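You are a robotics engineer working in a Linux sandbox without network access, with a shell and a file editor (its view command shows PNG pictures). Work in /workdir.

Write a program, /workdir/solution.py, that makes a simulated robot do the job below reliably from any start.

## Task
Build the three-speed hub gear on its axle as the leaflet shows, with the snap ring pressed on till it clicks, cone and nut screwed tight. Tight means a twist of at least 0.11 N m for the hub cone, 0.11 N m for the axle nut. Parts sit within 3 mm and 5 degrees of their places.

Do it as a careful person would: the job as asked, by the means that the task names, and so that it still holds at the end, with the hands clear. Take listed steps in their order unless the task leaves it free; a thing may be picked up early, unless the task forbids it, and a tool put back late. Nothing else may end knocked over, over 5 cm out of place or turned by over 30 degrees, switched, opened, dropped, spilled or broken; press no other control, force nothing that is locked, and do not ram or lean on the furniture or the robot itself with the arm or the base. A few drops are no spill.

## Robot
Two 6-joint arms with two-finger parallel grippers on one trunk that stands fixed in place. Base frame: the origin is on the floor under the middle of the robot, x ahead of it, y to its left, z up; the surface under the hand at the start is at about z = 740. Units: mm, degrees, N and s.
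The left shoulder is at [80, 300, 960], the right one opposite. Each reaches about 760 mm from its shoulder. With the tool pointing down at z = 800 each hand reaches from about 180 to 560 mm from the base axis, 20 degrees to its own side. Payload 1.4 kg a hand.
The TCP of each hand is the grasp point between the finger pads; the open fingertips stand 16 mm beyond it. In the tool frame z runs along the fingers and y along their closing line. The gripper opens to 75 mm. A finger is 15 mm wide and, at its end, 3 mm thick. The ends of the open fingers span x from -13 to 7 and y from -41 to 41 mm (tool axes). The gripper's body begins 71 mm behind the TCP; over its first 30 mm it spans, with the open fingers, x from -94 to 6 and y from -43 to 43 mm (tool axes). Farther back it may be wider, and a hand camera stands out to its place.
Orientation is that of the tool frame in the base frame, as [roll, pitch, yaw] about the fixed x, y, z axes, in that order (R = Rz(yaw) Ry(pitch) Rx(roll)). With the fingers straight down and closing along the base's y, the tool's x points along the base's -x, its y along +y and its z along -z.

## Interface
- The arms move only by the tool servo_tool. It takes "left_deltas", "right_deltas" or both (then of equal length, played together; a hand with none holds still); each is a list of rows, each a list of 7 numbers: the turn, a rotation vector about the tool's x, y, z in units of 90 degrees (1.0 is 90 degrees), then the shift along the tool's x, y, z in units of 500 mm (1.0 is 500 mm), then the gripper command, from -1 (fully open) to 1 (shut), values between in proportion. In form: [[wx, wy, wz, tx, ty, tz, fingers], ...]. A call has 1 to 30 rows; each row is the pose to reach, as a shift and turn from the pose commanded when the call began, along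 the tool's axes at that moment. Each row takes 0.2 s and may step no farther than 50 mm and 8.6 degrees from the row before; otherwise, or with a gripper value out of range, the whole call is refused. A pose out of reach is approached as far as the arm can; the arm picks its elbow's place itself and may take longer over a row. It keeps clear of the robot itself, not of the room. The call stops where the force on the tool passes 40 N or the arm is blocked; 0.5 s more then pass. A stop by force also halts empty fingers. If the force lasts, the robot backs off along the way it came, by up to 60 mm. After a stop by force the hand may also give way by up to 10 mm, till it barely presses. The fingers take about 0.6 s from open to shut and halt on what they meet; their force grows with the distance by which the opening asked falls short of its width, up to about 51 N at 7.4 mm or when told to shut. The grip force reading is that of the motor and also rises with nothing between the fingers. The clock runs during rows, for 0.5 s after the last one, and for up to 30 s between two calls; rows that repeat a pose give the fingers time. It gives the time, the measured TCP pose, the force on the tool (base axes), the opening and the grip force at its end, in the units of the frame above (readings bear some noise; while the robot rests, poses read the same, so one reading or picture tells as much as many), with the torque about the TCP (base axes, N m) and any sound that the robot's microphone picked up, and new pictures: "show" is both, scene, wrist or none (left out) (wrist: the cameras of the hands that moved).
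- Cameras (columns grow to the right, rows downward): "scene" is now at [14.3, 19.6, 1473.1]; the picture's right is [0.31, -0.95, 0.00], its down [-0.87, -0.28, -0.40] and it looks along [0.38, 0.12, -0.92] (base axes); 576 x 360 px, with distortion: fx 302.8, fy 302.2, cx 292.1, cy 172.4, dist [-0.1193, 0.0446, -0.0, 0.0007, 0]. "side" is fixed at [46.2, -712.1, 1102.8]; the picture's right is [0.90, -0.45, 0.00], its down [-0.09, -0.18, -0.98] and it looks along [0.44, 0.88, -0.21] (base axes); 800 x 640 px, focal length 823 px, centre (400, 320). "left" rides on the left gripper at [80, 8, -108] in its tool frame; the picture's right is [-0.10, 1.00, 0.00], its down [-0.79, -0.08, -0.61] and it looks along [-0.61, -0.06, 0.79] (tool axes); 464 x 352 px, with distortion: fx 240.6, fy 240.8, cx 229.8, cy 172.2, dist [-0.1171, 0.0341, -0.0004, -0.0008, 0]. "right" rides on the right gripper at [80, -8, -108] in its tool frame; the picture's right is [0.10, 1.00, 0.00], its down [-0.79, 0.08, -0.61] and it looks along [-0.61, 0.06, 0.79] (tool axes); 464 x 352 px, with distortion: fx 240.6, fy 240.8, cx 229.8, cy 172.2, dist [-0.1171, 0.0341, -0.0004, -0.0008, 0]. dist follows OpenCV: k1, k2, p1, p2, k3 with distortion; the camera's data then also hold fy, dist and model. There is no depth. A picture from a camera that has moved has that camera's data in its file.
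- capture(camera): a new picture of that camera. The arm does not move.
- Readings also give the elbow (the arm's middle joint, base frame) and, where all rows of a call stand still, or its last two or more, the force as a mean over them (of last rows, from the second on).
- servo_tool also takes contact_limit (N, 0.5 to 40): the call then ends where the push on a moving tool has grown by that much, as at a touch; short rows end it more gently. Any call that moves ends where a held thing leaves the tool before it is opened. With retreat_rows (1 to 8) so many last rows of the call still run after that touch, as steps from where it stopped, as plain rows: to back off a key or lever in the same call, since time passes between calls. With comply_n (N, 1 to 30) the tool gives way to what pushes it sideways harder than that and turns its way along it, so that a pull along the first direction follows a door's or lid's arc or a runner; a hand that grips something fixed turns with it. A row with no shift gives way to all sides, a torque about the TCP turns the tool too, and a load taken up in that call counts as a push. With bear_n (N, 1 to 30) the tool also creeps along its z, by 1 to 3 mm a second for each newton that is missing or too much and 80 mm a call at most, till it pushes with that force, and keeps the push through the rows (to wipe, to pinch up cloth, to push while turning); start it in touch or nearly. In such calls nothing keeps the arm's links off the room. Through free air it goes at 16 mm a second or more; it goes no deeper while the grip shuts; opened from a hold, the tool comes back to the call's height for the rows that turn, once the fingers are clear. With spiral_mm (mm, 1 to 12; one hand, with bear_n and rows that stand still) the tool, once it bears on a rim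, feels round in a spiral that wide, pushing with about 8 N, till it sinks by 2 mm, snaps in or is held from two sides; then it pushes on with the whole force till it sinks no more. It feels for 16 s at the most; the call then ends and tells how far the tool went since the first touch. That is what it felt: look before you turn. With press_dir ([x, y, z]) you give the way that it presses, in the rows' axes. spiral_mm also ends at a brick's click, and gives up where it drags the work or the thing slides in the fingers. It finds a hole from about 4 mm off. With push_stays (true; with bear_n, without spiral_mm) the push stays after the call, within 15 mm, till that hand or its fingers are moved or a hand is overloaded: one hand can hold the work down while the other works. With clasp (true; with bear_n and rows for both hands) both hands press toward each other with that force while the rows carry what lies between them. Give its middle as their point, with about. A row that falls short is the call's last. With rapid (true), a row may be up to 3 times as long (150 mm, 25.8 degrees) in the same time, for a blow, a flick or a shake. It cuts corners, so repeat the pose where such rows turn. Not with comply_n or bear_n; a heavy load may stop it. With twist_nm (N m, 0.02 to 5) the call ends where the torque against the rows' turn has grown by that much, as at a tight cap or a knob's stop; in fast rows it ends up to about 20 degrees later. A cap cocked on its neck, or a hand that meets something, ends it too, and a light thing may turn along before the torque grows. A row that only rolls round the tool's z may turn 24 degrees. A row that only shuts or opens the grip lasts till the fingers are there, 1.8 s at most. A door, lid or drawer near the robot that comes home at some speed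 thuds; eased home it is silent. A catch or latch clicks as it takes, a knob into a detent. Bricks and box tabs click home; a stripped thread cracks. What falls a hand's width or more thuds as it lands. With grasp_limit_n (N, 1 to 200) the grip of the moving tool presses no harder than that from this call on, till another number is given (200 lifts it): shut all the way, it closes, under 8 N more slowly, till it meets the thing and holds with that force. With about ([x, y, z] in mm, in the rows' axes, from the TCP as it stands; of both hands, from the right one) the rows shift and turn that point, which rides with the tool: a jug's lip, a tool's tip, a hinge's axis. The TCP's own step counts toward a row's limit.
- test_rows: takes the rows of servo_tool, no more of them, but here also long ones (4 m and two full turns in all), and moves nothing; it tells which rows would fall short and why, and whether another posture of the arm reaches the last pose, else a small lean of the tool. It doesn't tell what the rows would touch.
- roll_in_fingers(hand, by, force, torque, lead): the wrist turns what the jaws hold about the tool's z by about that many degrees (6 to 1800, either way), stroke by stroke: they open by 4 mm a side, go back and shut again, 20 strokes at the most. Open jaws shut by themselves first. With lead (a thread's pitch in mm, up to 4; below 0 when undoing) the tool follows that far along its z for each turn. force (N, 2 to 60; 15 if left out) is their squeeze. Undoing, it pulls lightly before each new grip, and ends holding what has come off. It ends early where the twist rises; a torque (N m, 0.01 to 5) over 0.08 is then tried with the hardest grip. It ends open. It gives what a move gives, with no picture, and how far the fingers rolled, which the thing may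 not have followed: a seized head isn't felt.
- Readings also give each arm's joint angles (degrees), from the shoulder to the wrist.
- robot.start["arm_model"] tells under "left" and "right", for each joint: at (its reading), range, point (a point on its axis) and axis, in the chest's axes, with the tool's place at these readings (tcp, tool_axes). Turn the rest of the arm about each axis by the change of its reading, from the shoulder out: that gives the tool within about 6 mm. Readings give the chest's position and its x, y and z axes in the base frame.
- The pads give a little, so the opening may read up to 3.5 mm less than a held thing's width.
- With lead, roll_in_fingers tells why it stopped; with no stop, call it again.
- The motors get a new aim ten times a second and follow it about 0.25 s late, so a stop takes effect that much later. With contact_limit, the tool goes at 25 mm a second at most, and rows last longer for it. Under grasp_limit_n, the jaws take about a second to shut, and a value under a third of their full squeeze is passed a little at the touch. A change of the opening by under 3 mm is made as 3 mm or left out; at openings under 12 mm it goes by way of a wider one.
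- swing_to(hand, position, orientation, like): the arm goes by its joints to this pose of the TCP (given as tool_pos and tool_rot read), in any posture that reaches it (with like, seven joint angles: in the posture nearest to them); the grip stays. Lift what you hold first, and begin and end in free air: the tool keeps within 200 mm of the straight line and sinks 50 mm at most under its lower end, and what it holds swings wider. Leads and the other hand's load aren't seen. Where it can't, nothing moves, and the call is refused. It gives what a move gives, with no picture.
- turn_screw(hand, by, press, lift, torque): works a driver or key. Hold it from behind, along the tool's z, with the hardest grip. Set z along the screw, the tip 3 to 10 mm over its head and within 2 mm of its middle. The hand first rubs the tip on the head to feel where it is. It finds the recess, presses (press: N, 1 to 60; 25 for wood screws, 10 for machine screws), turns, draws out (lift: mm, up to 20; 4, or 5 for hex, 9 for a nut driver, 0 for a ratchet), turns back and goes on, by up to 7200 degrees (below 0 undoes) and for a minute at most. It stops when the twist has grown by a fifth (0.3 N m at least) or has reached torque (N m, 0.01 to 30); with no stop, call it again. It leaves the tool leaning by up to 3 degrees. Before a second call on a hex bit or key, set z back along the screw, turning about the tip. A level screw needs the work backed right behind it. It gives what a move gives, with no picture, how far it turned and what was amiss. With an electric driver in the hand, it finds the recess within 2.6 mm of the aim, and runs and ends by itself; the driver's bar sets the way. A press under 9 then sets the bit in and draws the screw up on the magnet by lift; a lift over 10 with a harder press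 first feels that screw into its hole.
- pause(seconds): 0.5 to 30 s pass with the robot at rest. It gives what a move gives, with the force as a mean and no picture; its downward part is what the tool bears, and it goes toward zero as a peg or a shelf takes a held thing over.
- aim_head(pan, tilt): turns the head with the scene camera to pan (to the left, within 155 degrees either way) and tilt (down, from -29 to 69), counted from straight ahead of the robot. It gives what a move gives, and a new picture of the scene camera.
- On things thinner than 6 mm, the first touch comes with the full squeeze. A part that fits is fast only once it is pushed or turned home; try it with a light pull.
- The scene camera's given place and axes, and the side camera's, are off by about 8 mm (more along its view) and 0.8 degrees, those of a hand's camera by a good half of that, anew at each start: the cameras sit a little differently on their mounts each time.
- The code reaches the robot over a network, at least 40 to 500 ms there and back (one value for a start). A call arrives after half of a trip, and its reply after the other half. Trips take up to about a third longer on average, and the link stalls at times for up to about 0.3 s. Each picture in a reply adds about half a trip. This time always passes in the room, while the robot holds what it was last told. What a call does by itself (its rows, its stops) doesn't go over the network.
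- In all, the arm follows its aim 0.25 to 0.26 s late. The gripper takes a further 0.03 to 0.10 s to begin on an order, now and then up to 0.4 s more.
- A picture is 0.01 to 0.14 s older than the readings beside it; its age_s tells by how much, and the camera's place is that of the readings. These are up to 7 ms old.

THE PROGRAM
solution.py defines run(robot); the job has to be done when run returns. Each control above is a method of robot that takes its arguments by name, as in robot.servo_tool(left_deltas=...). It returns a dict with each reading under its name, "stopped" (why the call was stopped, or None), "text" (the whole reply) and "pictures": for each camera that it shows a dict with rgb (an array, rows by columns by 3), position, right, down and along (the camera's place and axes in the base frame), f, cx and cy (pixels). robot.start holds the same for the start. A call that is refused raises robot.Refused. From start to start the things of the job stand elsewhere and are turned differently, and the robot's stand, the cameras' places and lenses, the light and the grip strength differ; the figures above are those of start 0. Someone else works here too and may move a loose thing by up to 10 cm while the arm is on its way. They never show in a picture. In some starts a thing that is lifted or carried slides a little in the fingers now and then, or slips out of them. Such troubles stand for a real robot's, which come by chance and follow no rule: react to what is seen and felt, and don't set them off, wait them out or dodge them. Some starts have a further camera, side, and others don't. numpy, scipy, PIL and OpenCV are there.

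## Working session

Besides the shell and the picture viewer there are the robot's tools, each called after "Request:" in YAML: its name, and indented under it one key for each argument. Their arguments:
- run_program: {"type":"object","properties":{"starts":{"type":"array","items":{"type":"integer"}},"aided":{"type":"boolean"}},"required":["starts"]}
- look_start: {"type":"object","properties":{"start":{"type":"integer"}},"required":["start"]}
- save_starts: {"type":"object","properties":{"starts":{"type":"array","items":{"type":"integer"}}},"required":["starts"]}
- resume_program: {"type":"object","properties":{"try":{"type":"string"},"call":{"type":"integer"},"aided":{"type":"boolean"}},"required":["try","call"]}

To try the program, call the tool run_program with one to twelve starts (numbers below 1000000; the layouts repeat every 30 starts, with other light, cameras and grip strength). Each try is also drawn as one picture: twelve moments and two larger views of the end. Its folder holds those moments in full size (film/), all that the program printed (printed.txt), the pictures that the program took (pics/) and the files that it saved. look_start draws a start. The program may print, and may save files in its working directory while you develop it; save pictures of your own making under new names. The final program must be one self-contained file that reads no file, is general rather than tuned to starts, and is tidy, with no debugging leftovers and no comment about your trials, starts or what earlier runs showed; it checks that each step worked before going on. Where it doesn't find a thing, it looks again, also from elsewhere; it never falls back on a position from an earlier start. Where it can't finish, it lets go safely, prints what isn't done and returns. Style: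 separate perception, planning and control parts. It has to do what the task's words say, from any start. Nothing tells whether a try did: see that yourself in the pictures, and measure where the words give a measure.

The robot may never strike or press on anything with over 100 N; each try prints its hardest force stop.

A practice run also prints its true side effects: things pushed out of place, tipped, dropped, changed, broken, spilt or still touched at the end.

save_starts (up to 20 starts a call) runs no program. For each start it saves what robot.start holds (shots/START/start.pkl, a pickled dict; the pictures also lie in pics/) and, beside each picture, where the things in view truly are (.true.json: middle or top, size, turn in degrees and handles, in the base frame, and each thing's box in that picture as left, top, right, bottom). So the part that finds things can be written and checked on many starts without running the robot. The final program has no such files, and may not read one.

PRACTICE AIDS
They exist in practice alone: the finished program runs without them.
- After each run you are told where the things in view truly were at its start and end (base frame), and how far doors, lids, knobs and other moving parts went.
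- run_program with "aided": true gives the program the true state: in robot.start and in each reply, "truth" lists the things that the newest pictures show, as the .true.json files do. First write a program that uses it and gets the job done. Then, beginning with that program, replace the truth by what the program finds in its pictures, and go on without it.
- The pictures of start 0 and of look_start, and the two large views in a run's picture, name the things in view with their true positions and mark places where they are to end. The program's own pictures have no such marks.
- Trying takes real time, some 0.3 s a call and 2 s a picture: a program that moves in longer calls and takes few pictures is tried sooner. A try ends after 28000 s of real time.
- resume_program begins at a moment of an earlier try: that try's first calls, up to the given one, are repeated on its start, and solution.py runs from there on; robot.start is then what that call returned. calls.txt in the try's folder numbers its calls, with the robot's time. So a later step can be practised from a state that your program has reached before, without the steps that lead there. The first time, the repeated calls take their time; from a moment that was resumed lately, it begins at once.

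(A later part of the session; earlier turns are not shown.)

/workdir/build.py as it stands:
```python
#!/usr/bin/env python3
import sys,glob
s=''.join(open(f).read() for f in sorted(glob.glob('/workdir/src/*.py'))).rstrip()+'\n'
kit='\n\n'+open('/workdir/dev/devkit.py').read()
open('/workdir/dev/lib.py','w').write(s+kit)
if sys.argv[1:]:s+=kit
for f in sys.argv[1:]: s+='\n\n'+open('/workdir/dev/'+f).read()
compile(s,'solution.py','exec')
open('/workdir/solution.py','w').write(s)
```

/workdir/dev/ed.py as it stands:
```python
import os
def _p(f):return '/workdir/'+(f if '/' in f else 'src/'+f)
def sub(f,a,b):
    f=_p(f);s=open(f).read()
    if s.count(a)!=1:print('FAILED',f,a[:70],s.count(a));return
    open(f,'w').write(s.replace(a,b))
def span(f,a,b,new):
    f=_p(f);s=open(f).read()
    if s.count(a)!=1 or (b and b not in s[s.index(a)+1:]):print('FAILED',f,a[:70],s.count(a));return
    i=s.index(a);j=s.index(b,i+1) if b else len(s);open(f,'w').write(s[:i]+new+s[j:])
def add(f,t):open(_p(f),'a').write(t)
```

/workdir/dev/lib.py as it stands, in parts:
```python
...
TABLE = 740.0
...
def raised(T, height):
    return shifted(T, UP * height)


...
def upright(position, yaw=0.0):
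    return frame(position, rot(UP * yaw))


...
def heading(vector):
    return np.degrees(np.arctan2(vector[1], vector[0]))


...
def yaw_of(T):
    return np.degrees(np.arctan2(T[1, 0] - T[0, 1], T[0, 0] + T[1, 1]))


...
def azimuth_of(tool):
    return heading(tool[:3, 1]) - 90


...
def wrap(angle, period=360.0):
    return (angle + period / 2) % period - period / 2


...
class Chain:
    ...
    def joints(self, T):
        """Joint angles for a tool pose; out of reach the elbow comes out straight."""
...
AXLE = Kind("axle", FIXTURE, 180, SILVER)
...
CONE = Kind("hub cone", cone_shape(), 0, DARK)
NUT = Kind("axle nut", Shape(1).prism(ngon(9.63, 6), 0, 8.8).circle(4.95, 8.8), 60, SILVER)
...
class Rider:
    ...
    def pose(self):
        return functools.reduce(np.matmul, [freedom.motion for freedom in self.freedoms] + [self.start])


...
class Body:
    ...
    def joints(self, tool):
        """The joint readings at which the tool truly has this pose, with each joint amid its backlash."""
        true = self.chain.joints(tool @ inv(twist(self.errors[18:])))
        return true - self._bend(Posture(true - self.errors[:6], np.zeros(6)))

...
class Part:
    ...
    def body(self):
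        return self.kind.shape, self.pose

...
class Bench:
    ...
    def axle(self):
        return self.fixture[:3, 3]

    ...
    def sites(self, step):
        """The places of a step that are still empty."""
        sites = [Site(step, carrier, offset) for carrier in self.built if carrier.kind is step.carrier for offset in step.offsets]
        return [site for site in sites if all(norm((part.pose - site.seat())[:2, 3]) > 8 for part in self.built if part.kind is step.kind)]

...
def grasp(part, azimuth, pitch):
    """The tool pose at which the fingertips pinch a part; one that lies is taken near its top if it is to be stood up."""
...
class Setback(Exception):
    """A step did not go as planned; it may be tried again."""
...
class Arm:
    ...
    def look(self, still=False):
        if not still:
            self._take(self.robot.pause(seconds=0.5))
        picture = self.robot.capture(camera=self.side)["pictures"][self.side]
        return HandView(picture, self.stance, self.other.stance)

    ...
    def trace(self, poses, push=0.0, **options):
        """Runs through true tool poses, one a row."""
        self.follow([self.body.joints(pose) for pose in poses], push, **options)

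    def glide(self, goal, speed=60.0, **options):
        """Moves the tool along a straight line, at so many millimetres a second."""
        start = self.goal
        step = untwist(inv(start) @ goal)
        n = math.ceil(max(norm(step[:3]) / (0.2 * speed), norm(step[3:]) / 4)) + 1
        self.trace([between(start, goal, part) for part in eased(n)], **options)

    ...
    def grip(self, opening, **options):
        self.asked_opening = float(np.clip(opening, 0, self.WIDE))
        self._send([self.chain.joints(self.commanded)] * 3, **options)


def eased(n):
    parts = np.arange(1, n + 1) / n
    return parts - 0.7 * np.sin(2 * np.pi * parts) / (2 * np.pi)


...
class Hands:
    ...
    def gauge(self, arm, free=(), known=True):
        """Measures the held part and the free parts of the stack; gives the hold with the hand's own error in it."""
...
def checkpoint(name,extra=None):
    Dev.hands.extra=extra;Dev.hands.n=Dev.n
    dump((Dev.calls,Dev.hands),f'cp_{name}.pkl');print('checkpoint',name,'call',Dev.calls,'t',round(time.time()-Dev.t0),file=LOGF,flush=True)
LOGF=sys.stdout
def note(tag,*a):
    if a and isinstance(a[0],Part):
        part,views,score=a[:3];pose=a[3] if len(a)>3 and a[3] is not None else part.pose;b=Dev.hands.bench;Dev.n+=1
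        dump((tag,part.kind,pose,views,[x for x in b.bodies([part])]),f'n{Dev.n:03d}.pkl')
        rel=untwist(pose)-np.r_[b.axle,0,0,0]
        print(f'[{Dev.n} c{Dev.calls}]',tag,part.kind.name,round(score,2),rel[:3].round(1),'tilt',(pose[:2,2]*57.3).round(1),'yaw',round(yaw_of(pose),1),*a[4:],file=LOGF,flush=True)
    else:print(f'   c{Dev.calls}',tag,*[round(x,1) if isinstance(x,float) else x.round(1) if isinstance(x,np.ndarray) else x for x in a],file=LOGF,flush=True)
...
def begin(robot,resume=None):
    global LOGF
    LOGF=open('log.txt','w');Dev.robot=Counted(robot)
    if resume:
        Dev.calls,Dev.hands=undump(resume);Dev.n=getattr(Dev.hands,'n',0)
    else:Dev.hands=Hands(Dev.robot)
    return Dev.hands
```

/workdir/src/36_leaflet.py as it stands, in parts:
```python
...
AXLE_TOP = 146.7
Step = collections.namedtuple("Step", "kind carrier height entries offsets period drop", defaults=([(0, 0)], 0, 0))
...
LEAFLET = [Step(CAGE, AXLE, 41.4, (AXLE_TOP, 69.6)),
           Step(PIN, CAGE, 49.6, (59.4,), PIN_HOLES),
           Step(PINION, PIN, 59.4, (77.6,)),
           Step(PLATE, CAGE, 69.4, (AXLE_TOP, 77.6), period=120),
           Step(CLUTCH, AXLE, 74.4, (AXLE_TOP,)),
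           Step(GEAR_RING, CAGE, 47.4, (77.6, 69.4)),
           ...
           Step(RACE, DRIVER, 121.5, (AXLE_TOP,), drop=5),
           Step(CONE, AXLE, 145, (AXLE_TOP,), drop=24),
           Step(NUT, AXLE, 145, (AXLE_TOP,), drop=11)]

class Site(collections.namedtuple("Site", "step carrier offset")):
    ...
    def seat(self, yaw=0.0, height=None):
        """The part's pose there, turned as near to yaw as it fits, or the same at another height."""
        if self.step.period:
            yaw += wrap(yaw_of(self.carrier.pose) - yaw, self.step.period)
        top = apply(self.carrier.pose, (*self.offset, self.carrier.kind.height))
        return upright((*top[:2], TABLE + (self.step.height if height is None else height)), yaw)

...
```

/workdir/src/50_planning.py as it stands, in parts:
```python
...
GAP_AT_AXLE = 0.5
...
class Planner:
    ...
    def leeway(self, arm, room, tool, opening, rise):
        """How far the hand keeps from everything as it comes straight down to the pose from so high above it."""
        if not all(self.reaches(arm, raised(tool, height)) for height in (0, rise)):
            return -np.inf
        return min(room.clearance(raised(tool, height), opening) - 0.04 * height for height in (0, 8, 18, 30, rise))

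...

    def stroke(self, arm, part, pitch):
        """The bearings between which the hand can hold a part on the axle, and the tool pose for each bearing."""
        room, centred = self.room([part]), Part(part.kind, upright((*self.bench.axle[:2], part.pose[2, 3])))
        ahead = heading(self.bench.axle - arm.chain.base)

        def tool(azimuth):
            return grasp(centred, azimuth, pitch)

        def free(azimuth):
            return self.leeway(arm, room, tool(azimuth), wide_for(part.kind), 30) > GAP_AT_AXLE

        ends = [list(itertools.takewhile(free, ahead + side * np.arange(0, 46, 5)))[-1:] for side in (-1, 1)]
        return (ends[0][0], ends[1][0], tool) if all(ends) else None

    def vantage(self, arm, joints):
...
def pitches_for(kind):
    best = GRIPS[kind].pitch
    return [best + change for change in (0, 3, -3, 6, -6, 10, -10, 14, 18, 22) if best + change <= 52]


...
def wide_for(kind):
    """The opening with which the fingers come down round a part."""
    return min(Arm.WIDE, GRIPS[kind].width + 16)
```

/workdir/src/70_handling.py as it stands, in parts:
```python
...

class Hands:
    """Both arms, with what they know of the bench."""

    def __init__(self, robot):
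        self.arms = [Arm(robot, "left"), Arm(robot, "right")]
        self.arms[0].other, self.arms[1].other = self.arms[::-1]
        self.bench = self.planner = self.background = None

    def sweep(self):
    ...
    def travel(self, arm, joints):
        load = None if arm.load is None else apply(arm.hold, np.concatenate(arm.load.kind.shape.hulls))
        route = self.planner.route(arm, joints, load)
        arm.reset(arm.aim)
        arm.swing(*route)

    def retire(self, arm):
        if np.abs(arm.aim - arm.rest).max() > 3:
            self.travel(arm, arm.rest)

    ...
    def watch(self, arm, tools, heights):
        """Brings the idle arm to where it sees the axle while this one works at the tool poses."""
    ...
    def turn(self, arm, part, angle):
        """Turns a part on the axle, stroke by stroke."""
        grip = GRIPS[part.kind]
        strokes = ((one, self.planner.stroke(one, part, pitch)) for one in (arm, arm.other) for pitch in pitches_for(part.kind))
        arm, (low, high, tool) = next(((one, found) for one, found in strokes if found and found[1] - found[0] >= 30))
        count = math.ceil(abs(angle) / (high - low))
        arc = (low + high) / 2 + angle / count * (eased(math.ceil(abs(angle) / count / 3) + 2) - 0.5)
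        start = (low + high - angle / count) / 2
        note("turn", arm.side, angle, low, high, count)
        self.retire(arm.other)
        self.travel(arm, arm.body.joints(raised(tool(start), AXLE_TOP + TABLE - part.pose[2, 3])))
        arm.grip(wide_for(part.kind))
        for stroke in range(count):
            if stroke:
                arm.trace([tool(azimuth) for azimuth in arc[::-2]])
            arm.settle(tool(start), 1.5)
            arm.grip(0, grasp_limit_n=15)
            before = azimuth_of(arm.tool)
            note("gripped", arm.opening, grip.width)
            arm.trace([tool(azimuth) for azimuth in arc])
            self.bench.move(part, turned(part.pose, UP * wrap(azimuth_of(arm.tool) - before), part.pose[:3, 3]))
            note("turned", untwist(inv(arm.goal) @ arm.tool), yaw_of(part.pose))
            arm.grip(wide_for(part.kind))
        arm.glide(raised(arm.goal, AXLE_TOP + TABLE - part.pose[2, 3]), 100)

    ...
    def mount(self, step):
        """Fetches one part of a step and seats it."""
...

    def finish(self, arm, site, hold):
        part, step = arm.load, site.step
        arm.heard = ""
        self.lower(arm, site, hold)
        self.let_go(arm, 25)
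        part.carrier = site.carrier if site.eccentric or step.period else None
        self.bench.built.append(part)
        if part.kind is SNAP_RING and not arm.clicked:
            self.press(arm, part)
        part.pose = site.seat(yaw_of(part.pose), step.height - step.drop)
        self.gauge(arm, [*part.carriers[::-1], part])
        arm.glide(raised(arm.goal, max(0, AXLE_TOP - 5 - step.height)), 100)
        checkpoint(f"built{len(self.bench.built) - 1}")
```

```bash
cd /workdir; cat src/34_parts.py src/49_gauging.py dev/devkit.py; tail -30 runs/053_start0/log.txt | cut -c1-260
```

```text
def tube(radius, height, bore, spacing=1.0):
    return Shape(spacing).cylinder(radius, 0, height).circle(bore, height)


PIN_HOLES = ngon(16.05, 3)
PAWL_SLOTS = ngon(17.7, 2, 90)
GROOVE_WIDTH, SNAP_BORE = 4.6, 18


def cage_shape():
    shape = Shape().cylinder(28, 0, 5).cylinder(23.6, 5, 18).circle(9.1, 18)
    for hole in PIN_HOLES:
        shape.circle(2.7, 18, hole)
    return shape


def plate_shape():
    shape = tube(22, 5, 5.35, 1.5)
    for hole in PIN_HOLES:
        shape.circle(2.8, 5, hole)
    return shape


def gear_ring_shape():
    shape = Shape().cylinder(28, 0, 33.8).cylinder(24, 33.8, 40).circle(10.9, 40)
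    for slot in PAWL_SLOTS:
        shape.outline(rectangle(13.2, 6.1, slot), 40)
    return shape


def sprocket_shape():
    tooth = np.array([(22.9, -3.4), (29.3, -1.7), (29.3, 1.7), (22.9, 3.4)])
    teeth = np.concatenate([tooth @ rot(UP * (7 + k * 360 / 13))[:2, :2].T for k in range(13)])
    return Shape(1.5).cylinder(22, 0, 5, rims=(False, False), flanks=False).outline(teeth, 4.05).circle(18, 5)


def pawl_shape():
    half = np.array([(3.35, -2.5), (6, -0.45), (6, 2.5)])
    return Shape(1).prism(np.r_[half, -half], 0, 14)


def ball_ring_shape():
    return Shape().cylinder(29, 0, 19).cylinder(27.7, 19, 20, rims=(False, False), flanks=False).circle(14.9, 20)


def driver_shape():
    return (Shape().cylinder(13.8, 0, 9.7).cylinder(21.5, 9.7, 13.3).cylinder(17.55, 13.3, 26, rims=(True, False))
            .circle(17.55, 27.5).circle(12.4, 27.5))


def cone_shape():
    return Shape(1).cylinder(10.1, 0, 2.2, rims=(True, False)).cylinder(12.3, 2.2, 13.7).circle(4.5, 13.7)


Marks = collections.namedtuple("Marks", "radius height width phase")
Marks.__doc__ = "Holes, slots or grooves: their distance from a part's axis and foot, and their width and bearing in degrees."
BRASS, DARK, SILVER, BLUE = "brass", "dark", "silver", "blue"


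class Kind:
    """A kind of part: its shape, the turn after which it looks the same (0 if round), and its colour."""

    def __init__(self, name, shape, period, colour, marks=None):
        self.name, self.shape, self.period, self.colour, self.marks = name, shape, period, colour, marks
        corners = np.concatenate(shape.hulls)
        self.height, self.radius = corners[:, 2].max(), np.hypot(*corners[:, :2].T).max()
        self.shows_at = self.height * (0.85 if colour == SILVER else 0.5)


AXLE = Kind("axle", FIXTURE, 180, SILVER)
CAGE = Kind("planet cage", cage_shape(), 120, BRASS, Marks(16.05, 18, 18, 0))
PIN = Kind("pinion pin", Shape(1).cylinder(2.5, 0.5, 27.3, rims=(True, False)).circle(1.8, 28).circle(1.8, 0), 0, SILVER)
PINION = Kind("planet pinion", tube(8, 10, 2.7), 0, DARK)
PLATE = Kind("cage plate", plate_shape(), 120, BRASS, Marks(16.05, 5, 18, 0))
CLUTCH = Kind("sliding clutch", tube(8, 19, 5.05).prism(rectangle(24, 6), 0, 4).prism(rectangle(6, 24), 0, 4), 90, DARK)
GEAR_RING = Kind("gear ring", gear_ring_shape(), 180, SILVER, Marks(17.7, 40, 42, 90))
SPRING = Kind("clutch spring", Shape(1).cylinder(6.7, 0.7, 17.3), 0, BLUE)
PAWL = Kind("pawl", pawl_shape(), 180, DARK)
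BALL_RING = Kind("ball ring", ball_ring_shape(), 0, DARK)
DRIVER = Kind("sprocket driver", driver_shape(), 120, SILVER, Marks(16.8, 23, 5, 0))
SPROCKET = Kind("sprocket", sprocket_shape(), 360 / 13, DARK)
SNAP_RING = Kind("snap ring", Shape().cylinder(21.95, 0.5, 4.5).circle(SNAP_BORE, 4.5), 0, BLUE)
RACE = Kind("ball race", Shape(1).cylinder(11.8, 0.5, 4).circle(5.6, 4), 0, BRASS)
CONE = Kind("hub cone", cone_shape(), 0, DARK)
NUT = Kind("axle nut", Shape(1).prism(ngon(9.63, 6), 0, 8.8).circle(4.95, 8.8), 60, SILVER)

LOOSE = {CAGE: 1, PINION: 3, CLUTCH: 1, GEAR_RING: 1, SPRING: 1, PAWL: 2, BALL_RING: 1, DRIVER: 1, CONE: 1, NUT: 1}
LYING = {PAWL: 2.5, SPRING: 7.0}
ON_TRAY = [(PIN, upright((-62, 95, 10))), (PIN, upright((-62, 55, 10))), (PIN, upright((-62, 15, 10))),
           (PLATE, upright((-5, 80.2, 20), 40)), (SPROCKET, upright((15.2, -5.2, 20), 10)),
           (SNAP_RING, upright((45.2, -88.5, 20))), (RACE, upright((-17.3, -85.8, 20)))]
TRAY = Shape(2.5).prism(rectangle(164, 240.4), 0, 10).prism(rectangle(28, 230.6, (-62, 0)), 10, 16)
TRAY_FITTINGS = Shape().cylinder(6, 10, 22, (55, 80)).solid(box((-66, -58), (-88, -24), (15, 16)))


def loaded_tray():
    """The tray with the parts that it holds at first."""
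    shape = Shape(2.5).join(TRAY, np.eye(4))
    for kind, pose in ON_TRAY:
        shape.join(kind.shape, pose)
    return shape


# ---------------------------------------------------------------------------
# Perception: gauging parts at the axle with both hands' cameras
# ---------------------------------------------------------------------------

def in_fingers(hold, kind):
    """Covariance of a held part's pose: it may slide and swing between the pads, but hardly across them."""
    narrow = kind.radius < 8
    return spread((0.7, 0.2 if narrow else 0.6, 0.7), (0.5, 2, 0.5) if narrow else 2, hold, apply(inv(hold), FINGERTIP[0]))


def joined(bodies, origin, spacing=1.5):
    """One shape, in the frame origin, of upright bodies."""
    return functools.reduce(lambda shape, body: shape.join(body[0], inv(origin) @ body[1]), bodies, Shape(spacing))


def likeliest(shape, poses, views, others, penalties=0.0):
    """The one of the poses at which the shape's edges best suit the views."""
    full = 0.4 * len(shape.edges(np.array([200, 0, 0]))[0])
    merit = [sum(merits(view, shape, pose, np.zeros((1, 2)), others, full)[0] for view in views) for pose in poses]
    return poses[np.argmax(np.subtract(merit, penalties))]


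class Gauge:
    """What a view by the working hand and one by the watching hand show of the stack on the axle."""

    def __init__(self, bench, views, focus, free=()):
        """The free parts of the stack are measured anew; the hands' errors are taken about the focus."""
        self.bench, self.views, self.hand, self.free = bench, views, views[0].own, free
        self.errors = {hand.body: Freedom(frame(focus), spread(2, 0.35)) for hand in (views[0].own, views[0].other)}
        self.fingers = Rider(*views[1].blockers[1], self.errors[self.hand.body], screens=False)
        self.riders = {}
        groups = collections.defaultdict(list)
        for part in bench.built:
            groups[next((one for one in (part, *part.carriers) if one in free), bench.built[0])].append(part.body)
        for part, bodies in groups.items():
            freedoms = self.riders[part.carrier].freedoms if part.carrier in free else ()
            if part in free:
                freedoms += (Freedom(part.pose, spread(0.25, (1.2, 1.2, 1)) if freedoms else spread(0.6, (0.7, 0.7, 4))),)
            self.riders[part] = Rider(joined(bodies, part.pose, 1.0 if part in free else 1.5), part.pose, *freedoms)

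    @property
    def tool(self):
        return self.errors[self.hand.body].motion @ self.hand.body.tool(self.hand.posture)

    def others(self, *parts):
        return [(rider.shape, rider.pose) for part, rider in self.riders.items() if part not in parts]

    def register(self, load=None, hold=None):
        """Finds the hands' errors from the stack and the working fingers alone."""
        cover = [] if load is None else [Rider(Shape().solid(np.concatenate(load.kind.shape.hulls)), self.tool @ hold)]
        stack = joined([part.body for part in self.bench.built], self.bench.fixture, 2)
        for view in self.views:
            shift = match(view.update(), stack, self.bench.fixture, 7, [(one.shape, one.pose) for one in cover], 1, 0.001)[0]
            error = self.errors[view.own.body]
            error.x[:3] = -view.pose[:3, :2] @ shift * norm(self.bench.axle + 80 * UP - view.pose[:3, 3]) / view.focal[0]
        cover = [Rider(one.shape, self.tool @ hold) for one in cover]
        adjust(self.views, self.errors, [*self.riders.values(), self.fingers, *cover], (3, 3, 2, 2))

    def find_held(self, kind, hold, known):
        """Seeks a part that may have slid or swung between the pads, which is less likely once its hold is known."""
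        (own, watcher), at, others = self.views, self.tool @ hold, self.others()
        pinch, closing = apply(self.tool, FINGERTIP.mean(0)), self.tool[:3, 1]
        sight_line = unit(apply(at, UP * kind.height / 2) - own.pose[:3, 3])
        across, slides = np.cross(sight_line, closing), np.arange(-10, 11) * 0.6
        poses, penalties = [], []
        for swing in 0, -7, 7, -15, 15, -25, 25, -38, 38, -55, 55, -75, 75:
            pose = turned(at, closing * swing, pinch)
            shifts = own.project(pinch + np.outer(slides, across)) - own.project(pinch)
            slide = slides[np.argmax(merits(own, kind.shape, pose, shifts, others) - (slides / 16) ** 2)]
            for depth in slides[::1 if abs(swing) < 20 else 3]:
                poses.append(shifted(pose, slide * across + depth * sight_line))
                moved = slide ** 2 + depth ** 2
                penalties.append(moved / 16 ** 2 + known * min(0.15, moved / 30) + min(0.3, 0.11 * abs(swing) ** 0.3))
        gains = (watcher.novelty - 0.5) * ~silhouette(watcher, watcher.blockers[1:])
        gains *= (norm(pinch - watcher.pose[:3, 3]) / watcher.focal[0]) ** 2 / (kind.radius * kind.height + 30)
        covers = [gains[silhouette(watcher, [(kind.shape, pose)])].sum() for pose in poses]
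        return inv(self.tool) @ likeliest(kind.shape, poses, self.views, others, np.subtract(penalties, covers))

    def add_held(self, part, hold):
        error = self.errors[self.hand.body]
        start = inv(error.motion) @ self.tool @ hold
        self.riders[part] = Rider(part.kind.shape, start, error, Freedom(start, in_fingers(hold, part.kind)))

    def find_turn(self, carrier, span):
        """Finds how far a free part has spun on the axle, by what it carries or else by its marks."""
        pose, riders = self.riders[carrier].pose, self.bench.riders(carrier)
        others = self.others(carrier, *riders)
        if len(riders) * carrier.kind.period >= 180:
            turns = np.arange(-span, span + 1, 2.5)
            found = likeliest(joined([part.body for part in riders], carrier.pose, 1.0), [pose @ upright((0, 0, 0), turn) for turn in turns],
                              self.views, [*others, (carrier.kind.shape, pose)], 0.001 * np.abs(turns))
        else:
            found = by_marks(carrier.kind, pose, self.views, others, span)[0]
        freedom = self.riders[carrier].freedoms[0]
        for rider in self.riders.values():
            if freedom in rider.freedoms:
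                rider.start = turned(rider.start, UP * wrap(yaw_of(found) - yaw_of(pose)), freedom.pose[:3, 3])

    def measure(self, load, hold, known):
        """Fits everything to the views; where they agree, the parts take their measured poses."""
        self.register(load, hold)
        if load is not None:
            self.add_held(load, self.find_held(load.kind, hold, known))
        if self.free and self.free[0].kind.marks:
            self.find_turn(self.free[0], 10 if known else 50)
        adjust(self.views, self.errors, [*self.riders.values(), self.fingers], (3, 2, 2))
        newest = load or self.free[-1]
        good = all(rider.score > (0.35 if part is newest else 0.22) or rider.samples < 15 for part, rider in self.riders.items())
        if good:
            self.accept()
        return good

    def accept(self):
        for part, rider in self.riders.items():
            if rider.freedoms:
                bare = part.kind.marks and not self.bench.riders(part)
                self.bench.move(part, by_marks(part.kind, rider.pose, self.views, self.others(part), 8)[0] if bare else rider.pose)


import pickle,sys,os,time,copyreg,traceback
np.set_printoptions(precision=2,suppress=True,linewidth=200)
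NAMED={k:v for k,v in globals().items() if isinstance(v,(Kind,Shape))}
NAMED.update({k+'.shape':v.shape for k,v in list(NAMED.items()) if isinstance(v,Kind)})
NAME_OF={id(v):k for k,v in NAMED.items()}
class Dev: calls=0;robot=None;hands=None;shots=[];n=0;t0=time.time()
class Counted:
    def __init__(s,r):s.r=r;s.start=r.start;s.Refused=r.Refused
    def __getattr__(s,k):
        def f(**kw):
            try:o=getattr(s.r,k)(**kw)
            except s.Refused as e:print('  REFUSED',k,e,file=LOGF);raise
            Dev.calls+=1
            for key in o:
                if key.startswith(('left hand','right hand')) or key=='stopped' and o[key]:print('  SHORT',Dev.calls,key,o[key],file=LOGF)
            for line in o.get('text','').splitlines():
                if line.strip() and not line.startswith(('left_','right_','clock','chest','head pan','left joints','right joints','stops so far','stopped in')) and k!='capture':print('  TEXT',Dev.calls,line[:200],file=LOGF)
            return o
        return f
class P(pickle.Pickler):
    def persistent_id(s,o):
        if isinstance(o,Counted):return 'robot'
        if isinstance(o,type) and globals().get(o.__name__) is o:return 'class '+o.__name__
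        return NAME_OF.get(id(o))
    def reducer_override(s,o):
        if isinstance(o,View):return(object.__new__,(type(o),),{k:v for k,v in o.__dict__.items() if k not in('image','slopes','contrast','clear')})
        if isinstance(o,Shape):return(object.__new__,(type(o),),{k:v for k,v in o.__dict__.items() if k not in('cloud','hulls')})
        return NotImplemented
class U(pickle.Unpickler):
    def persistent_load(s,k):return Dev.robot if k=='robot' else globals()[k[6:]] if k.startswith('class ') else NAMED[k]
def dump(o,f):
    with open(f,'wb') as h:P(h,4).dump(o)
def undump(f):return U(open(f,'rb')).load()
def checkpoint(name,extra=None):
    Dev.hands.extra=extra;Dev.hands.n=Dev.n
    dump((Dev.calls,Dev.hands),f'cp_{name}.pkl');print('checkpoint',name,'call',Dev.calls,'t',round(time.time()-Dev.t0),file=LOGF,flush=True)
LOGF=sys.stdout
def note(tag,*a):
    if a and isinstance(a[0],Part):
        part,views,score=a[:3];pose=a[3] if len(a)>3 and a[3] is not None else part.pose;b=Dev.hands.bench;Dev.n+=1
        dump((tag,part.kind,pose,views,[x for x in b.bodies([part])]),f'n{Dev.n:03d}.pkl')
        rel=untwist(pose)-np.r_[b.axle,0,0,0]
        print(f'[{Dev.n} c{Dev.calls}]',tag,part.kind.name,round(score,2),rel[:3].round(1),'tilt',(pose[:2,2]*57.3).round(1),'yaw',round(yaw_of(pose),1),*a[4:],file=LOGF,flush=True)
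    else:print(f'   c{Dev.calls}',tag,*[round(x,1) if isinstance(x,float) else x.round(1) if isinstance(x,np.ndarray) else x for x in a],file=LOGF,flush=True)
def _follow(s,path,*a,_f=Arm.follow,**k):
    _f(s,path,*a,**k)
    with open('moves.txt','a') as f:print(Dev.calls,s.sign,int(s.load is not None),len(path),*np.r_[s.aim,s.trim,s.lead,s.posture.joints,s.play].round(3),file=f)
Arm.follow=_follow
def _measure(s,*a,_f=Gauge.measure):
    if Dev.robot:dump((s,a),f'g{Dev.n+1:03d}.pkl')
    return _f(s,*a)
Gauge.measure=_measure
Arm.heard=""
def begin(robot,resume=None):
    global LOGF
    LOGF=open('log.txt','w');Dev.robot=Counted(robot)
    if resume:
        Dev.calls,Dev.hands=undump(resume);Dev.n=getattr(Dev.hands,'n',0)
    else:Dev.hands=Hands(Dev.robot)
    return Dev.hands
[164 c1328] gauge hub cone 0.57 [  0.7  -0.1 126.1] tilt [0.3 0.2] yaw -0.0 | [0.6  0.57] 0.86 
   c1328 err [2.3 0.4 0.4]
   c1332 stroke 2 22.1 0.7 0.1 [-0. -1. -0.] | 0.3 0.1 [-3.  2. -0.] | 0.2 0.1 [-4.  1.  0.] | [ 1.6 -1.9 -3.9]
   c1340 stroke 3 22.1 0.7 0.1 [ 3. -2.  1.] | 0.4 0.1 [-3.  3.  2.] | 0.1 0.0 [-4.  0.  0.] | [ 1.6 -3.  -1.1]
[165 c1347] gauge hub cone 0.53 [  0.6  -0.1 125.3] tilt [0.3 0. ] yaw 0.0 | [0.62 0.53] 0.83 
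   c1347 err [1.3 0.3 0.9]
   c1351 stroke 4 22.1 0.6 0.0 [ 4. -2.  2.] | 0.5 0.1 [-3.  2.  1.] | 0.4 0.1 [-2.  1.  3.] | [ 1.4 -2.1 -0.6]
   c1359 stroke 5 22.1 0.7 0.1 [ 3. -1.  4.] | 0.5 0.1 [-3.  1.  1.] | 0.4 0.1 [-4.  1.  1.] | [ 1.3 -2.6 -0.7]
[166 c1366] gauge hub cone 0.55 [  0.6  -0.1 124.5] tilt [0.3 0. ] yaw -0.0 | [0.61 0.55] 0.86 
   c1366 err [1.8 0.6 1.1]
   c1370 stroke 6 22.1 0.6 0.1 [-0.  0. -2.] | 0.4 0.1 [-4.  2.  3.] | 0.5 0.1 [-3.  1.  2.] | [ 1.5 -1.6 -0.3]
   c1378 stroke 7 22.1 0.6 0.1 [ 3. -2. -1.] | 0.5 0.0 [-2.  1.  3.] | 0.3 0.1 [-2.  1.  2.] | [ 1.6 -2.  -1.1]
checkpoint s8 call 1380 t 88
[167 c1385] gauge hub cone 0.54 [  0.6  -0.1 123.7] tilt [0.2 0.1] yaw 0.0 | [0.61 0.54] 0.87 
   c1385 err [2.1 0.3 0.7]
   c1389 stroke 8 22.1 0.7 0.1 [ 4. -2.  4.] | 0.7 0.1 [-3.  2.  2.] | 0.6 0.1 [-2.  2.  0.] | [ 1.1 -2.4 -0.4]
   c1397 stroke 9 22.1 0.8 0.0 [ 5. -2.  2.] | 0.5 0.1 [-2.  1.  2.] | 0.4 0.1 [-4.  1.  1.] | [ 1.3 -2.  -0.6]
[168 c1404] gauge hub cone 0.58 [  0.6  -0.3 123. ] tilt [ 0.1 -0. ] yaw -0.0 | [0.6  0.58] 0.83 
   c1404 err [2.5 0.3 1.2]
  SHORT 1408 stopped stopped in row 10 (left hand): the held thing left the tool; the commanded pose is now the measured one
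Traceback (most recent call last):
  File "solution.py", line 2289, in _follow
    _f(s,path,*a,**k)
    ~~^^^^^^^^^^^^^^^
  File "solution.py", line 1853, in follow
    self._send(commands, **options)
    ~~~~~~~~~~^^^^^^^^^^^^^^^^^^^^^
  File "solution.py", line 1843, in _send
    raise Setback(f"the {self.side} arm stopped: {reply['stopped'] or 'out of reach'}")
<run_path>.Setback: the left arm stopped: stopped in row 10 (left hand): the held thing left the tool; the commanded pose is now the measured one
```

```bash
cd /workdir; cat > dev/x1.py <<'E'
def go(self,arm,site,hold):
    part=self.bench.built[-1];b=self.bench;ahead=heading(b.axle-arm.chain.base);R=70;p=20
    def tool(a,z):return grasp(Part(part.kind,upright((*b.axle[:2],TABLE+z))),a,p)
    z=123.7
    def arc(a,b):return a+(b-a)*eased(math.ceil(abs(b-a)/7)+2)
    tight=0
    for k in range(14):
        arm.trace([tool(a,z+1) for a in arc(azimuth_of(arm.goal),ahead+R)])
        arm.trace([tool(ahead+R,z)]*2)
        e=np.eye(4)
        if k%2==0:
            part.pose=upright((*b.axle[:2],TABLE+z))
            try:e=self.gauge(arm,[part]);z=part.pose[2,3]-TABLE;note('err',(arm.tool@e-arm.tool)[:3,3])
            except Setback:pass
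        arm.grip(0,grasp_limit_n=60)
        o=[]
        try:
          for a0 in np.arange(R,-R+1,-20):
            a1=a0-20
            arm.trace([tool(a,z) for a in arc(ahead+a0,ahead+a1)],3)
            lag=wrap(azimuth_of(arm.tool)-ahead-a1)
            o+=[round(lag,1),arm.reply[arm.side+'_wrist_torque'][2],'|']
            if lag>1.8:tight+=1;break
        except Setback as s:
            note('SETBACK',str(s),arm.opening,arm.reply[arm.side+'_gripper_force']);arm.look();arm.other.look()
        note('stroke',k,arm.opening,*o,(arm.tool-arm.goal)[:3,3])
        arm.trace([arm.tool]*2)
        arm.grip(36)
        if tight>=2:break
    part.pose=upright((*b.axle[:2],TABLE+z))
    self.gauge(arm,[part])
    checkpoint('tight',(arm,site,hold))
def run(robot):
    h=begin(robot,'/workdir/runs/053_start0/cp_s8.pkl');b=h.bench
    try:
        go(h,*h.extra)
    except Exception:
        traceback.print_exc(file=LOGF,limit=-3)
    LOGF.flush()
E
./build.py x1.py
```

```text
(no output)
```

Request:
resume_program:
  try: "053_start0"
  call: 1380

```text
start 0: the program ran to its end; ended at 2271 s after 50 calls; force stops 0; side effects: none; picture: runs/054_start0/film.png
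truly, at the start (base frame, mm): planet cage middle [369.0, 134.0, 749.0], turned -79.0 degrees; pinion pin middle [384.0, -37.0, 764.0], turned -88.0 degrees; planet pinion middle [455.0, 141.0, 745.0], turned 22.0 degrees; pinion pin middle [385.0, -77.0, 764.0], turned -88.0 degrees; planet pinion middle [498.0, 298.0, 745.0], turned 144.0 degrees; pinion pin middle [387.0, -117.0, 764.0], turned -88.0 degrees; planet pinion middle [307.0, 232.0, 745.0], turned 96.0 degrees; cage plate middle [441.0, -50.0, 762.0], turned -48.0 degrees; sliding clutch middle [444.0, 341.0, 749.0], turned 67.0 degrees; gear ring middle [308.0, 426.0, 760.0], turned -89.0 degrees; clutch spring middle [626.0, -198.0, 749.0], turned -124.0 degrees; pawl middle [251.0, -50.0, 747.0], turned -121.0 degrees; pawl middle [488.0, 14.0, 742.0], turned 155.0 degrees; ball ring middle [590.0, 136.0, 750.0], turned -142.0 degrees; sprocket driver middle [613.0, 18.0, 754.0], turned 65.0 degrees; sprocket middle [464.0, -134.0, 762.0], turned -78.0 degrees
truly, at the end (base frame, mm): planet cage middle [458.0, 79.0, 791.0], turned 159.0 degrees; gear ring middle [459.0, 79.0, 808.0], turned 90.0 degrees; ball ring middle [459.0, 79.0, 832.0], turned -157.0 degrees; sprocket driver middle [459.0, 80.0, 846.0], turned 79.0 degrees; sprocket middle [459.0, 80.0, 849.0], turned -44.0 degrees; hub ball race middle [458.0, 80.0, 859.0], turned -66.0 degrees; snap ring middle [459.0, 80.0, 854.0], turned -58.0 degrees; hub cone middle [458.0, 80.0, 869.0], turned -79.0 degrees; axle nut middle [367.0, 323.0, 744.0], turned 162.0 degrees; hub parts board middle [449.0, -130.0, 752.0], turned -88.0 degrees; hub leaflet middle [795.0, 85.0, 873.0], turned -92.0 degrees; rubber tread middle [473.0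, -396.0, 774.0], turned -96.0 degrees; dust cap middle [363.0, -355.0, 757.0], turned -90.0 degrees; pedal frame middle [368.0, -450.0, 782.0], turned -84.0 degrees
```

```bash
cd /workdir; cat runs/054_start0/log.txt | cut -c1-300; ls runs/054_start0 runs/054_start0/pics | head -60; cat runs/054_start0/printed.txt | tail
```

```text
[167 c1385] gauge hub cone 0.57 [  0.8  -0.  123.6] tilt [0.3 0.2] yaw 0.0 | [0.61 0.57] 0.86 
   c1385 err [2.4 0.2 1. ]
   c1393 stroke 0 22.1 0.6 0.1 | 0.6 0.1 | 0.8 0.1 | 0.7 0.1 | 0.6 0.1 | 0.6 0.1 | 0.3 0.0 | [ 1.1 -3.2 -0.1]
   c1405 stroke 1 22.1 0.6 0.1 | 0.7 0.1 | 0.8 0.0 | 0.7 0.0 | 0.6 0.1 | 0.5 0.1 | 0.6 0.1 | [ 1.4 -2.4 -0.5]
[168 c1412] gauge hub cone 0.59 [  0.6  -0.2 123. ] tilt [ 0.2 -0.1] yaw 0.0 | [0.6  0.59] 0.87 
   c1412 err [2.1 0.4 0.7]
   c1419 stroke 2 23.7 0.5 0.1 | 0.4 0.0 | 0.2 0.0 | 0.8 0.2 | 1.6 0.2 | 2.8 0.4 | [ 0.1  0.5 -0.4]
   c1425 stroke 3 22.5 3.5 0.6 | [0.7 0.  0.7]
[169 c1430] gauge hub cone 0.65 [  0.5  -0.2 122.6] tilt [0.4 0. ] yaw 0.0 | [0.6  0.65] 0.79 
checkpoint tight call 1430 t 104
runs/054_start0:
calls.txt
cp_tight.pkl
film
film.png
g167.pkl
g168.pkl
g169.pkl
log.txt
moves.txt
n167.pkl
n168.pkl
n169.pkl
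pics
printed.txt
solution.py

runs/054_start0/pics:
1471_left.json
1471_left.png
1472_right.json
1472_right.png
1499_left.json
1499_left.png
1500_right.json
1500_right.png
1517_left.json
1517_left.png
1518_right.json
1518_right.png
```

```bash
cd /workdir
cat > /tmp/e.py <<'E'
from ed import *
sub('36_leaflet.py',"""           Step(CONE, AXLE, 145, (AXLE_TOP,), drop=24),
           Step(NUT, AXLE, 145, (AXLE_TOP,), drop=11)]""","""           Step(CONE, AXLE, 126.5, (AXLE_TOP,), drop=4),
           Step(NUT, AXLE, 140.3, (AXLE_TOP,), drop=4)]""")
sub('50_planning.py','''    def stroke(self, arm, part, pitch):
        """The bearings between which the hand can hold a part on the axle, and the tool pose for each bearing."""
        room, centred = self.room([part]), Part(part.kind, upright((*self.bench.axle[:2], part.pose[2, 3])))
        ahead = heading(self.bench.axle - arm.chain.base)

        def tool(azimuth):
            return grasp(centred, azimuth, pitch)

        def free(azimuth):
            return self.leeway(arm, room, tool(azimuth), wide_for(part.kind), 30) > GAP_AT_AXLE

        ends = [list(itertools.takewhile(free, ahead + side * np.arange(0, 46, 5)))[-1:] for side in (-1, 1)]
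        return (ends[0][0], ends[1][0], tool) if all(ends) else None
''','''    def on_axle(self, part, azimuth, pitch):
        """The tool pose that holds a part squarely on the axle."""
        return grasp(Part(part.kind, upright((*self.bench.axle[:2], part.pose[2, 3]))), azimuth, pitch)

    def stroke(self, arms, part, widest, spans):
        """An arm, a pitch and the bearings between which it can turn a part on the axle, by the first of the spans that fits."""
        room = self.room([part])

        @functools.lru_cache(maxsize=None)
        def ends(arm, pitch):
            def free(azimuth):
                return self.leeway(arm, room, self.on_axle(part, azimuth, pitch), wide_for(part.kind), 30) > GAP_AT_AXLE

            ahead = heading(self.bench.axle - arm.chain.base)
            return [[ahead, *itertools.takewhile(free, ahead + side * np.arange(0, widest + 1, 5))][-1] for side in (-1, 1)]

        for span, arm, pitch in itertools.product(spans, arms, pitches_for(part.kind)):
            low, high = ends(arm, pitch)
            if high - low >= span - 1:
                return arm, pitch, low, high
        raise Setback(f"no hand can turn the {part.kind.name}")
''')
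sub('70_handling.py','''        strokes = ((one, self.planner.stroke(one, part, pitch)) for one in (arm, arm.other) for pitch in pitches_for(part.kind))
        arm, (low, high, tool) = next(((one, found) for one, found in strokes if found and found[1] - found[0] >= 30))
''','''        arm, pitch, low, high = self.planner.stroke((arm, arm.other), part, 45, [30])
        tool = functools.partial(self.planner.on_axle, part, pitch=pitch)
''')
sub('70_handling.py','''    def finish(self, arm, site, hold):''','''    def wring(self, arm, tools, **options):
        """Shuts the fingers on a threaded part, turns it through the tool poses and lets go; tells whether it resisted."""
        arm.grip(0, grasp_limit_n=60)
        note("wring", arm.opening)
        try:
            arm.trace(tools, 3, twist_nm=TWIST)
            resisted = False
        except Setback:
            resisted = True
        note("wrung", resisted, wrap(azimuth_of(arm.tool) - azimuth_of(tools[0])), wrap(azimuth_of(arm.tool) - azimuth_of(tools[-1])), np.array(arm.reply[arm.side + "_wrist_torque"]) * 100, arm.opening)
        arm.trace([arm.tool] * 2)
        arm.grip(options["opening"])
        return resisted

    def screw(self, arm, part, seat):
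        """Turns a part down its thread, stroke by stroke, till it is tight at the height of its seat."""
        arm, pitch, low, high = self.planner.stroke((arm, arm.other), part, 80, [150, 120, 90, 60])
        tool, opening = functools.partial(self.planner.on_axle, part, pitch=pitch), wide_for(part.kind)
        note("screw", arm.side, pitch, low, high)
        self.retire(arm.other)
        self.travel(arm, arm.body.joints(raised(tool(high), 30)))
        self.watch(arm, [tool(azimuth) for azimuth in np.linspace(low, high, 5)] + [tool((low + high) / 2)], (30, seat, AXLE_TOP + 10))
        self.background.blockers.append(part.body)
        arm.grip(opening)
        arm.glide(tool(high), 30)
        resisted = 0
        for stroke in range(round(2600 / (high - low))):
            start = high - (high - yaw_of(part.pose)) % 60 if part.kind is NUT else high
            arm.trace([raised(tool(azimuth), 1) for azimuth in arc(azimuth_of(arm.goal), start)] + [tool(start)] * 2)
            if stroke % 3 == 0 or resisted:
                self.gauge(arm, [part])
            if resisted == 2:
                break
            resisted = (resisted + 1) * self.wring(arm, [tool(azimuth) for azimuth in arc(start, low, 3 if resisted else 7)], opening=opening)
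            part.pose = upright(part.pose[:3, 3], azimuth_of(arm.tool))
        arm.glide(raised(arm.goal, 30), 40)

    def finish(self, arm, site, hold):''')
sub('70_handling.py','''        part.pose = site.seat(yaw_of(part.pose), step.height - step.drop)
''','''        if part.kind in (CONE, NUT):
            checkpoint(f"placed{len(self.bench.built) - 1}", (arm, part, step))
            self.screw(arm, part, step.height - step.drop)
            checkpoint(f"built{len(self.bench.built) - 1}")
            return
        part.pose = site.seat(yaw_of(part.pose), step.height - step.drop)
''')
sub('70_handling.py','''class Hands:''','''TWIST = 0.2


def arc(start, end, step=7):
    """Bearings from one to another, easing in and out."""
    return start + wrap(end - start) * eased(math.ceil(abs(wrap(end - start)) / step) + 2)


class Hands:''')
sub('70_handling.py',"        arc = (low + high) / 2","        swept = (low + high) / 2")
sub('70_handling.py',"in arc[::-2]])","in swept[::-2]])")
sub('70_handling.py',"for azimuth in arc])","for azimuth in swept])")
E
cd dev; PYTHONPATH=. python /tmp/e.py; cd ..
cat > dev/x1.py <<'E'
def run(robot):
    h=begin(robot,'/workdir/runs/050_start0/cp_built18.pkl');b=h.bench
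    try:
        for step in LEAFLET[13:]:
            for k in range(3):
                if b.sites(step):h.mount(step)
    except Exception:
        traceback.print_exc(file=LOGF,limit=-4)
    LOGF.flush()
E
./build.py x1.py
```

```text
(no output)
```

Request:
resume_program:
  try: "050_start0"
  call: 1232

```text
start 0: the program ran to its end; ended at 2615 s after 306 calls; force stops 0; side effects: none; picture: runs/055_start0/film.png
truly, at the start (base frame, mm): planet cage middle [369.0, 134.0, 749.0], turned -79.0 degrees; pinion pin middle [384.0, -37.0, 764.0], turned -88.0 degrees; planet pinion middle [455.0, 141.0, 745.0], turned 22.0 degrees; pinion pin middle [385.0, -77.0, 764.0], turned -88.0 degrees; planet pinion middle [498.0, 298.0, 745.0], turned 144.0 degrees; pinion pin middle [387.0, -117.0, 764.0], turned -88.0 degrees; planet pinion middle [307.0, 232.0, 745.0], turned 96.0 degrees; cage plate middle [441.0, -50.0, 762.0], turned -48.0 degrees; sliding clutch middle [444.0, 341.0, 749.0], turned 67.0 degrees; gear ring middle [308.0, 426.0, 760.0], turned -89.0 degrees; clutch spring middle [626.0, -198.0, 749.0], turned -124.0 degrees; pawl middle [251.0, -50.0, 747.0], turned -121.0 degrees; pawl middle [488.0, 14.0, 742.0], turned 155.0 degrees; ball ring middle [590.0, 136.0, 750.0], turned -142.0 degrees; sprocket driver middle [613.0, 18.0, 754.0], turned 65.0 degrees; sprocket middle [464.0, -134.0, 762.0], turned -78.0 degrees
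truly, at the end (base frame, mm): planet cage middle [458.0, 79.0, 791.0], turned 159.0 degrees; gear ring middle [459.0, 79.0, 808.0], turned 90.0 degrees; ball ring middle [459.0, 79.0, 832.0], turned -157.0 degrees; sprocket driver middle [459.0, 80.0, 846.0], turned 79.0 degrees; sprocket middle [459.0, 80.0, 849.0], turned -44.0 degrees; hub ball race middle [458.0, 80.0, 859.0], turned -66.0 degrees; snap ring middle [459.0, 80.0, 854.0], turned -58.0 degrees; hub cone middle [458.0, 80.0, 869.0], turned -93.0 degrees; axle nut middle [458.0, 80.0, 881.0], turned 11.0 degrees; hub parts board middle [449.0, -130.0, 752.0], turned -88.0 degrees; hub leaflet middle [795.0, 85.0, 873.0], turned -92.0 degrees; dust cap middle [363.0, -355.0, 757.0], turned -90.0 degrees; rubber tread middle [473.0, -396.0, 774.0], turned -96.0 degrees; pedal frame middle [368.0, -450.0, 782.0], turned -84.0 degrees; rubber tread middle [473.0, -474.0, 774.0], turned 98.0 degrees
truly, parts that move: brown carton right bottom flap turns from 90 (shut) to 0 (open) degrees: -0 at the start, -0 to -0 on the way, -0 at the end
```

```bash
cd /workdir; grep -v "lined\|closing in" runs/055_start0/log.txt | cut -c1-220
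```

```text
   c1232 way hub cone left 20.0 -2.3 1.7
[155 c1243] locate hub cone 0.82 [ 54.7 150.9   0.2] tilt [ 0.1 -0.1] yaw 0.0 [0.82]
[156 c1249] locate hub cone 0.83 [ 55.6 149.6   0.7] tilt [ 0.1 -0.1] yaw 0.1 [0.83]
[157 c1252] locate hub cone 0.84 [ 55.4 148.8  -0.7] tilt [0.1 0. ] yaw 0.2 [0.84]
[158 c1255] locate hub cone 0.85 [ 55.4 148.8  -0.4] tilt [0.1 0.1] yaw 0.3 [0.85]
   c1256 gripped 23.7 24.8
[159 c1268] gauge hub cone 0.72 [ -1.3   1.2 158.5] tilt [ 1.3 -1.2] yaw -16.0 | [0.59 0.72] 0.86 [ 6.  -0.1 21.7]
   c1268 hold [ 6.  -0.1 21.7] [ 4.9  0.  21.3]
checkpoint over19 call 1268 t 24
   c1270 ENTER hub cone 146.7 [-1.5 -0.4 -0.1] [1.0, 0.2, 10.5]
[160 c1274] gauge hub cone 0.73 [ -2.3   0.1 152.2] tilt [0.2 0. ] yaw -15.8 | [0.59 0.73] 0.86 [ 6.  -0.  21.8]
   c1276 ENTER hub cone 146.7 [ 0.3  0.6 -3.6] [-0.7, 0.4, 1.4]
[161 c1279] gauge hub cone 0.71 [  1.1   0.3 143.2] tilt [0.  0.4] yaw -15.5 | [0.6  0.71] 0.87 [ 5.9 -0.2 21.9]
   c1282 SEAT hub cone [ 1.1  0.  -0.2] [1.3, -1.0, 9.9]
checkpoint placed19 call 1285 t 37
   c1285 screw left 20 -109.7 50.3
[162 c1299] gauge hub cone 0.62 [  1.    0.2 126.7] tilt [0.6 0.2] yaw -15.5 | [0.58 0.62] 0.91 
   c1300 wring 23.7
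   c1302 wrung False -157.9 0.2 [ 0. -6.  2.] 23.7
   c1307 wring 22.1
   c1309 wrung False -157.9 0.1 [-11. -27.   5.] 22.1
   c1314 wring 23.7
   c1316 wrung False -157.7 0.3 [14. 33.  3.] 23.7
[163 c1323] gauge hub cone 0.55 [  0.9   0.  125.7] tilt [0.2 0. ] yaw -109.2 | [0.59 0.55] 0.94 
   c1324 wring 22.3
   c1326 wrung False -157.8 0.2 [12. -1.  1.] 22.1
   c1331 wring 23.7
   c1333 wrung False -157.6 0.4 [16. 31.  5.] 23.7
   c1338 wring 22.1
   c1340 wrung False -157.7 0.3 [14. 32.  5.] 22.1
[164 c1347] gauge hub cone 0.63 [  0.7  -0.2 124.3] tilt [0.2 0.1] yaw -109.3 | [0.6  0.63] 0.96 
   c1348 wring 23.7
   c1350 wrung False -157.8 0.3 [-7.  3.  6.] 23.7
   c1355 wring 22.1
   c1357 wrung False -157.9 0.1 [-7. -9.  5.] 22.1
   c1362 wring 23.7
   c1364 wrung False -158.0 -0.0 [-3. -7.  9.] 23.7
[165 c1371] gauge hub cone 0.63 [  0.5  -0.5 123.1] tilt [ 0.1 -0.1] yaw -109.9 | [0.59 0.63] 0.93 
   c1372 wring 22.1
  SHORT 1373 stopped stopped in row 9 (left hand): the torque grew by the amount asked; the commanded pose is now the measured one
   c1373 wrung True -30.8 127.2 [ -2. -10.  -5.] 22.1
[166 c1379] gauge hub cone 0.63 [  0.5  -0.4 122.8] tilt [ 0.1 -0. ] yaw 17.9 | [0.59 0.63] 0.94 
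   c1380 wring 23.5
  SHORT 1381 stopped stopped in row 4 (left hand): the torque grew by the amount asked; the commanded pose is now the measured one
   c1381 wrung True 1.3 160.5 [8. 6. 7.] 23.5
[167 c1387] gauge hub cone 0.62 [  0.6  -0.3 122.8] tilt [0.2 0.1] yaw 51.1 | [0.59 0.62] 0.92 
checkpoint built19 call 1388 t 133
   c1388 way axle nut left 20.0 -18.6 1.7
[168 c1400] locate axle nut 0.73 [-87.3 244.4   2.9] tilt [-0.  -0.1] yaw 41.2 [0.73]
[169 c1404] locate axle nut 0.73 [-87.4 244.9   2.4] tilt [-0.  -0.1] yaw 41.1 [0.73]
[170 c1407] locate axle nut 0.72 [-87.  245.1   2.4] tilt [-0.1 -0.3] yaw 41.2 [0.72]
   c1408 gripped 16.1 16.6
[171 c1419] gauge axle nut 0.61 [  0.1  -1.4 157.6] tilt [ 1.3 -0.9] yaw 32.2 | [0.62 0.61] 0.94 [ 3.3 -0.1 20.1]
   c1419 hold [ 3.3 -0.1 20.1] [ 4.4  0.  19.8]
checkpoint over20 call 1419 t 154
   c1421 ENTER axle nut 146.7 [-0.1  0.1 -2.4] [-1.0, 0.5, 1.5]
[172 c1424] gauge axle nut 0.67 [  1.    0.4 144.2] tilt [-1.6 -0.7] yaw 31.8 | [0.62 0.67] 0.94 [ 3.   0.2 20.4]
   c1425 SEAT axle nut [1.6 0.2 1.5] [-4.9, 2.7, 6.1]
checkpoint placed20 call 1428 t 161
   c1428 screw left 20 -109.7 50.3
[173 c1442] gauge axle nut 0.39 [  0.4  -0.4 140. ] tilt [-0.1 -0.1] yaw 31.0 | [0.59 0.39] 0.93 
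   c1443 wring 16.1
   c1445 wrung False -139.3 0.3 [ 6. 19.  6.] 16.1
   c1449 wring 16.1
   c1450 wrung False -118.0 0.2 [10.  1.  4.] 16.1
   c1454 wring 15.9
   c1455 wrung False -117.9 0.4 [ 5. -1.  6.] 16.1
[174 c1461] gauge axle nut 0.41 [  0.4  -0.2 139.2] tilt [ 0.1 -0.1] yaw -108.4 | [0.6  0.41] 0.8 
   c1462 wring 16.1
   c1463 wrung False -118.5 0.2 [15. 17.  6.] 16.1
   c1467 wring 16.1
   c1468 wrung False -118.0 0.2 [3. 5. 4.] 16.1
   c1472 wring 16.1
   c1473 wrung False -118.2 0.2 [ 12. -14.   5.] 15.9
[175 c1479] gauge axle nut 0.66 [  0.9  -0.1 140.4] tilt [ 0.3 -0.1] yaw -109.4 | [0.6  0.66] 0.8 
   c1480 wring 15.9
   c1481 wrung False -118.2 0.1 [ -9. -13.   6.] 15.9
   c1485 wring 16.1
   c1486 wrung False -118.0 0.1 [1. 0. 6.] 16.1
   c1490 wring 15.9
   c1491 wrung False -118.1 0.1 [-5.  1.  1.] 15.9
[176 c1497] gauge axle nut 0.69 [  0.6  -0.  139.9] tilt [-0.1 -0.3] yaw -110.2 | [0.6  0.69] 0.83 
   c1498 wring 15.9
   c1499 wrung False -118.1 -0.0 [6. 7. 7.] 15.9
   c1503 wring 16.1
   c1504 wrung False -117.6 0.3 [2. 5. 1.] 16.1
   c1508 wring 15.9
   c1509 wrung False -118.2 -0.1 [-6. -4.  3.] 15.9
[177 c1515] gauge axle nut 0.7 [  0.3   0.  139.1] tilt [ 0.  -0.4] yaw -110.1 | [0.61 0.7 ] 0.79 
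   c1516 wring 15.9
   c1517 wrung False -117.5 0.1 [-2. -7.  7.] 15.9
   c1521 wring 16.1
   c1522 wrung False -118.0 0.0 [-5. -3.  7.] 16.1
   c1526 wring 15.9
   c1527 wrung False -117.9 0.1 [ 8. 16.  7.] 15.9
[178 c1533] gauge axle nut 0.64 [  0.    0.  138.3] tilt [ 0.1 -0.3] yaw -109.4 | [0.6  0.64] 0.83 
   c1534 wring 15.9
   c1535 wrung False -118.0 0.2 [0. 5. 4.] 15.9
checkpoint built20 call 1538 t 298
```

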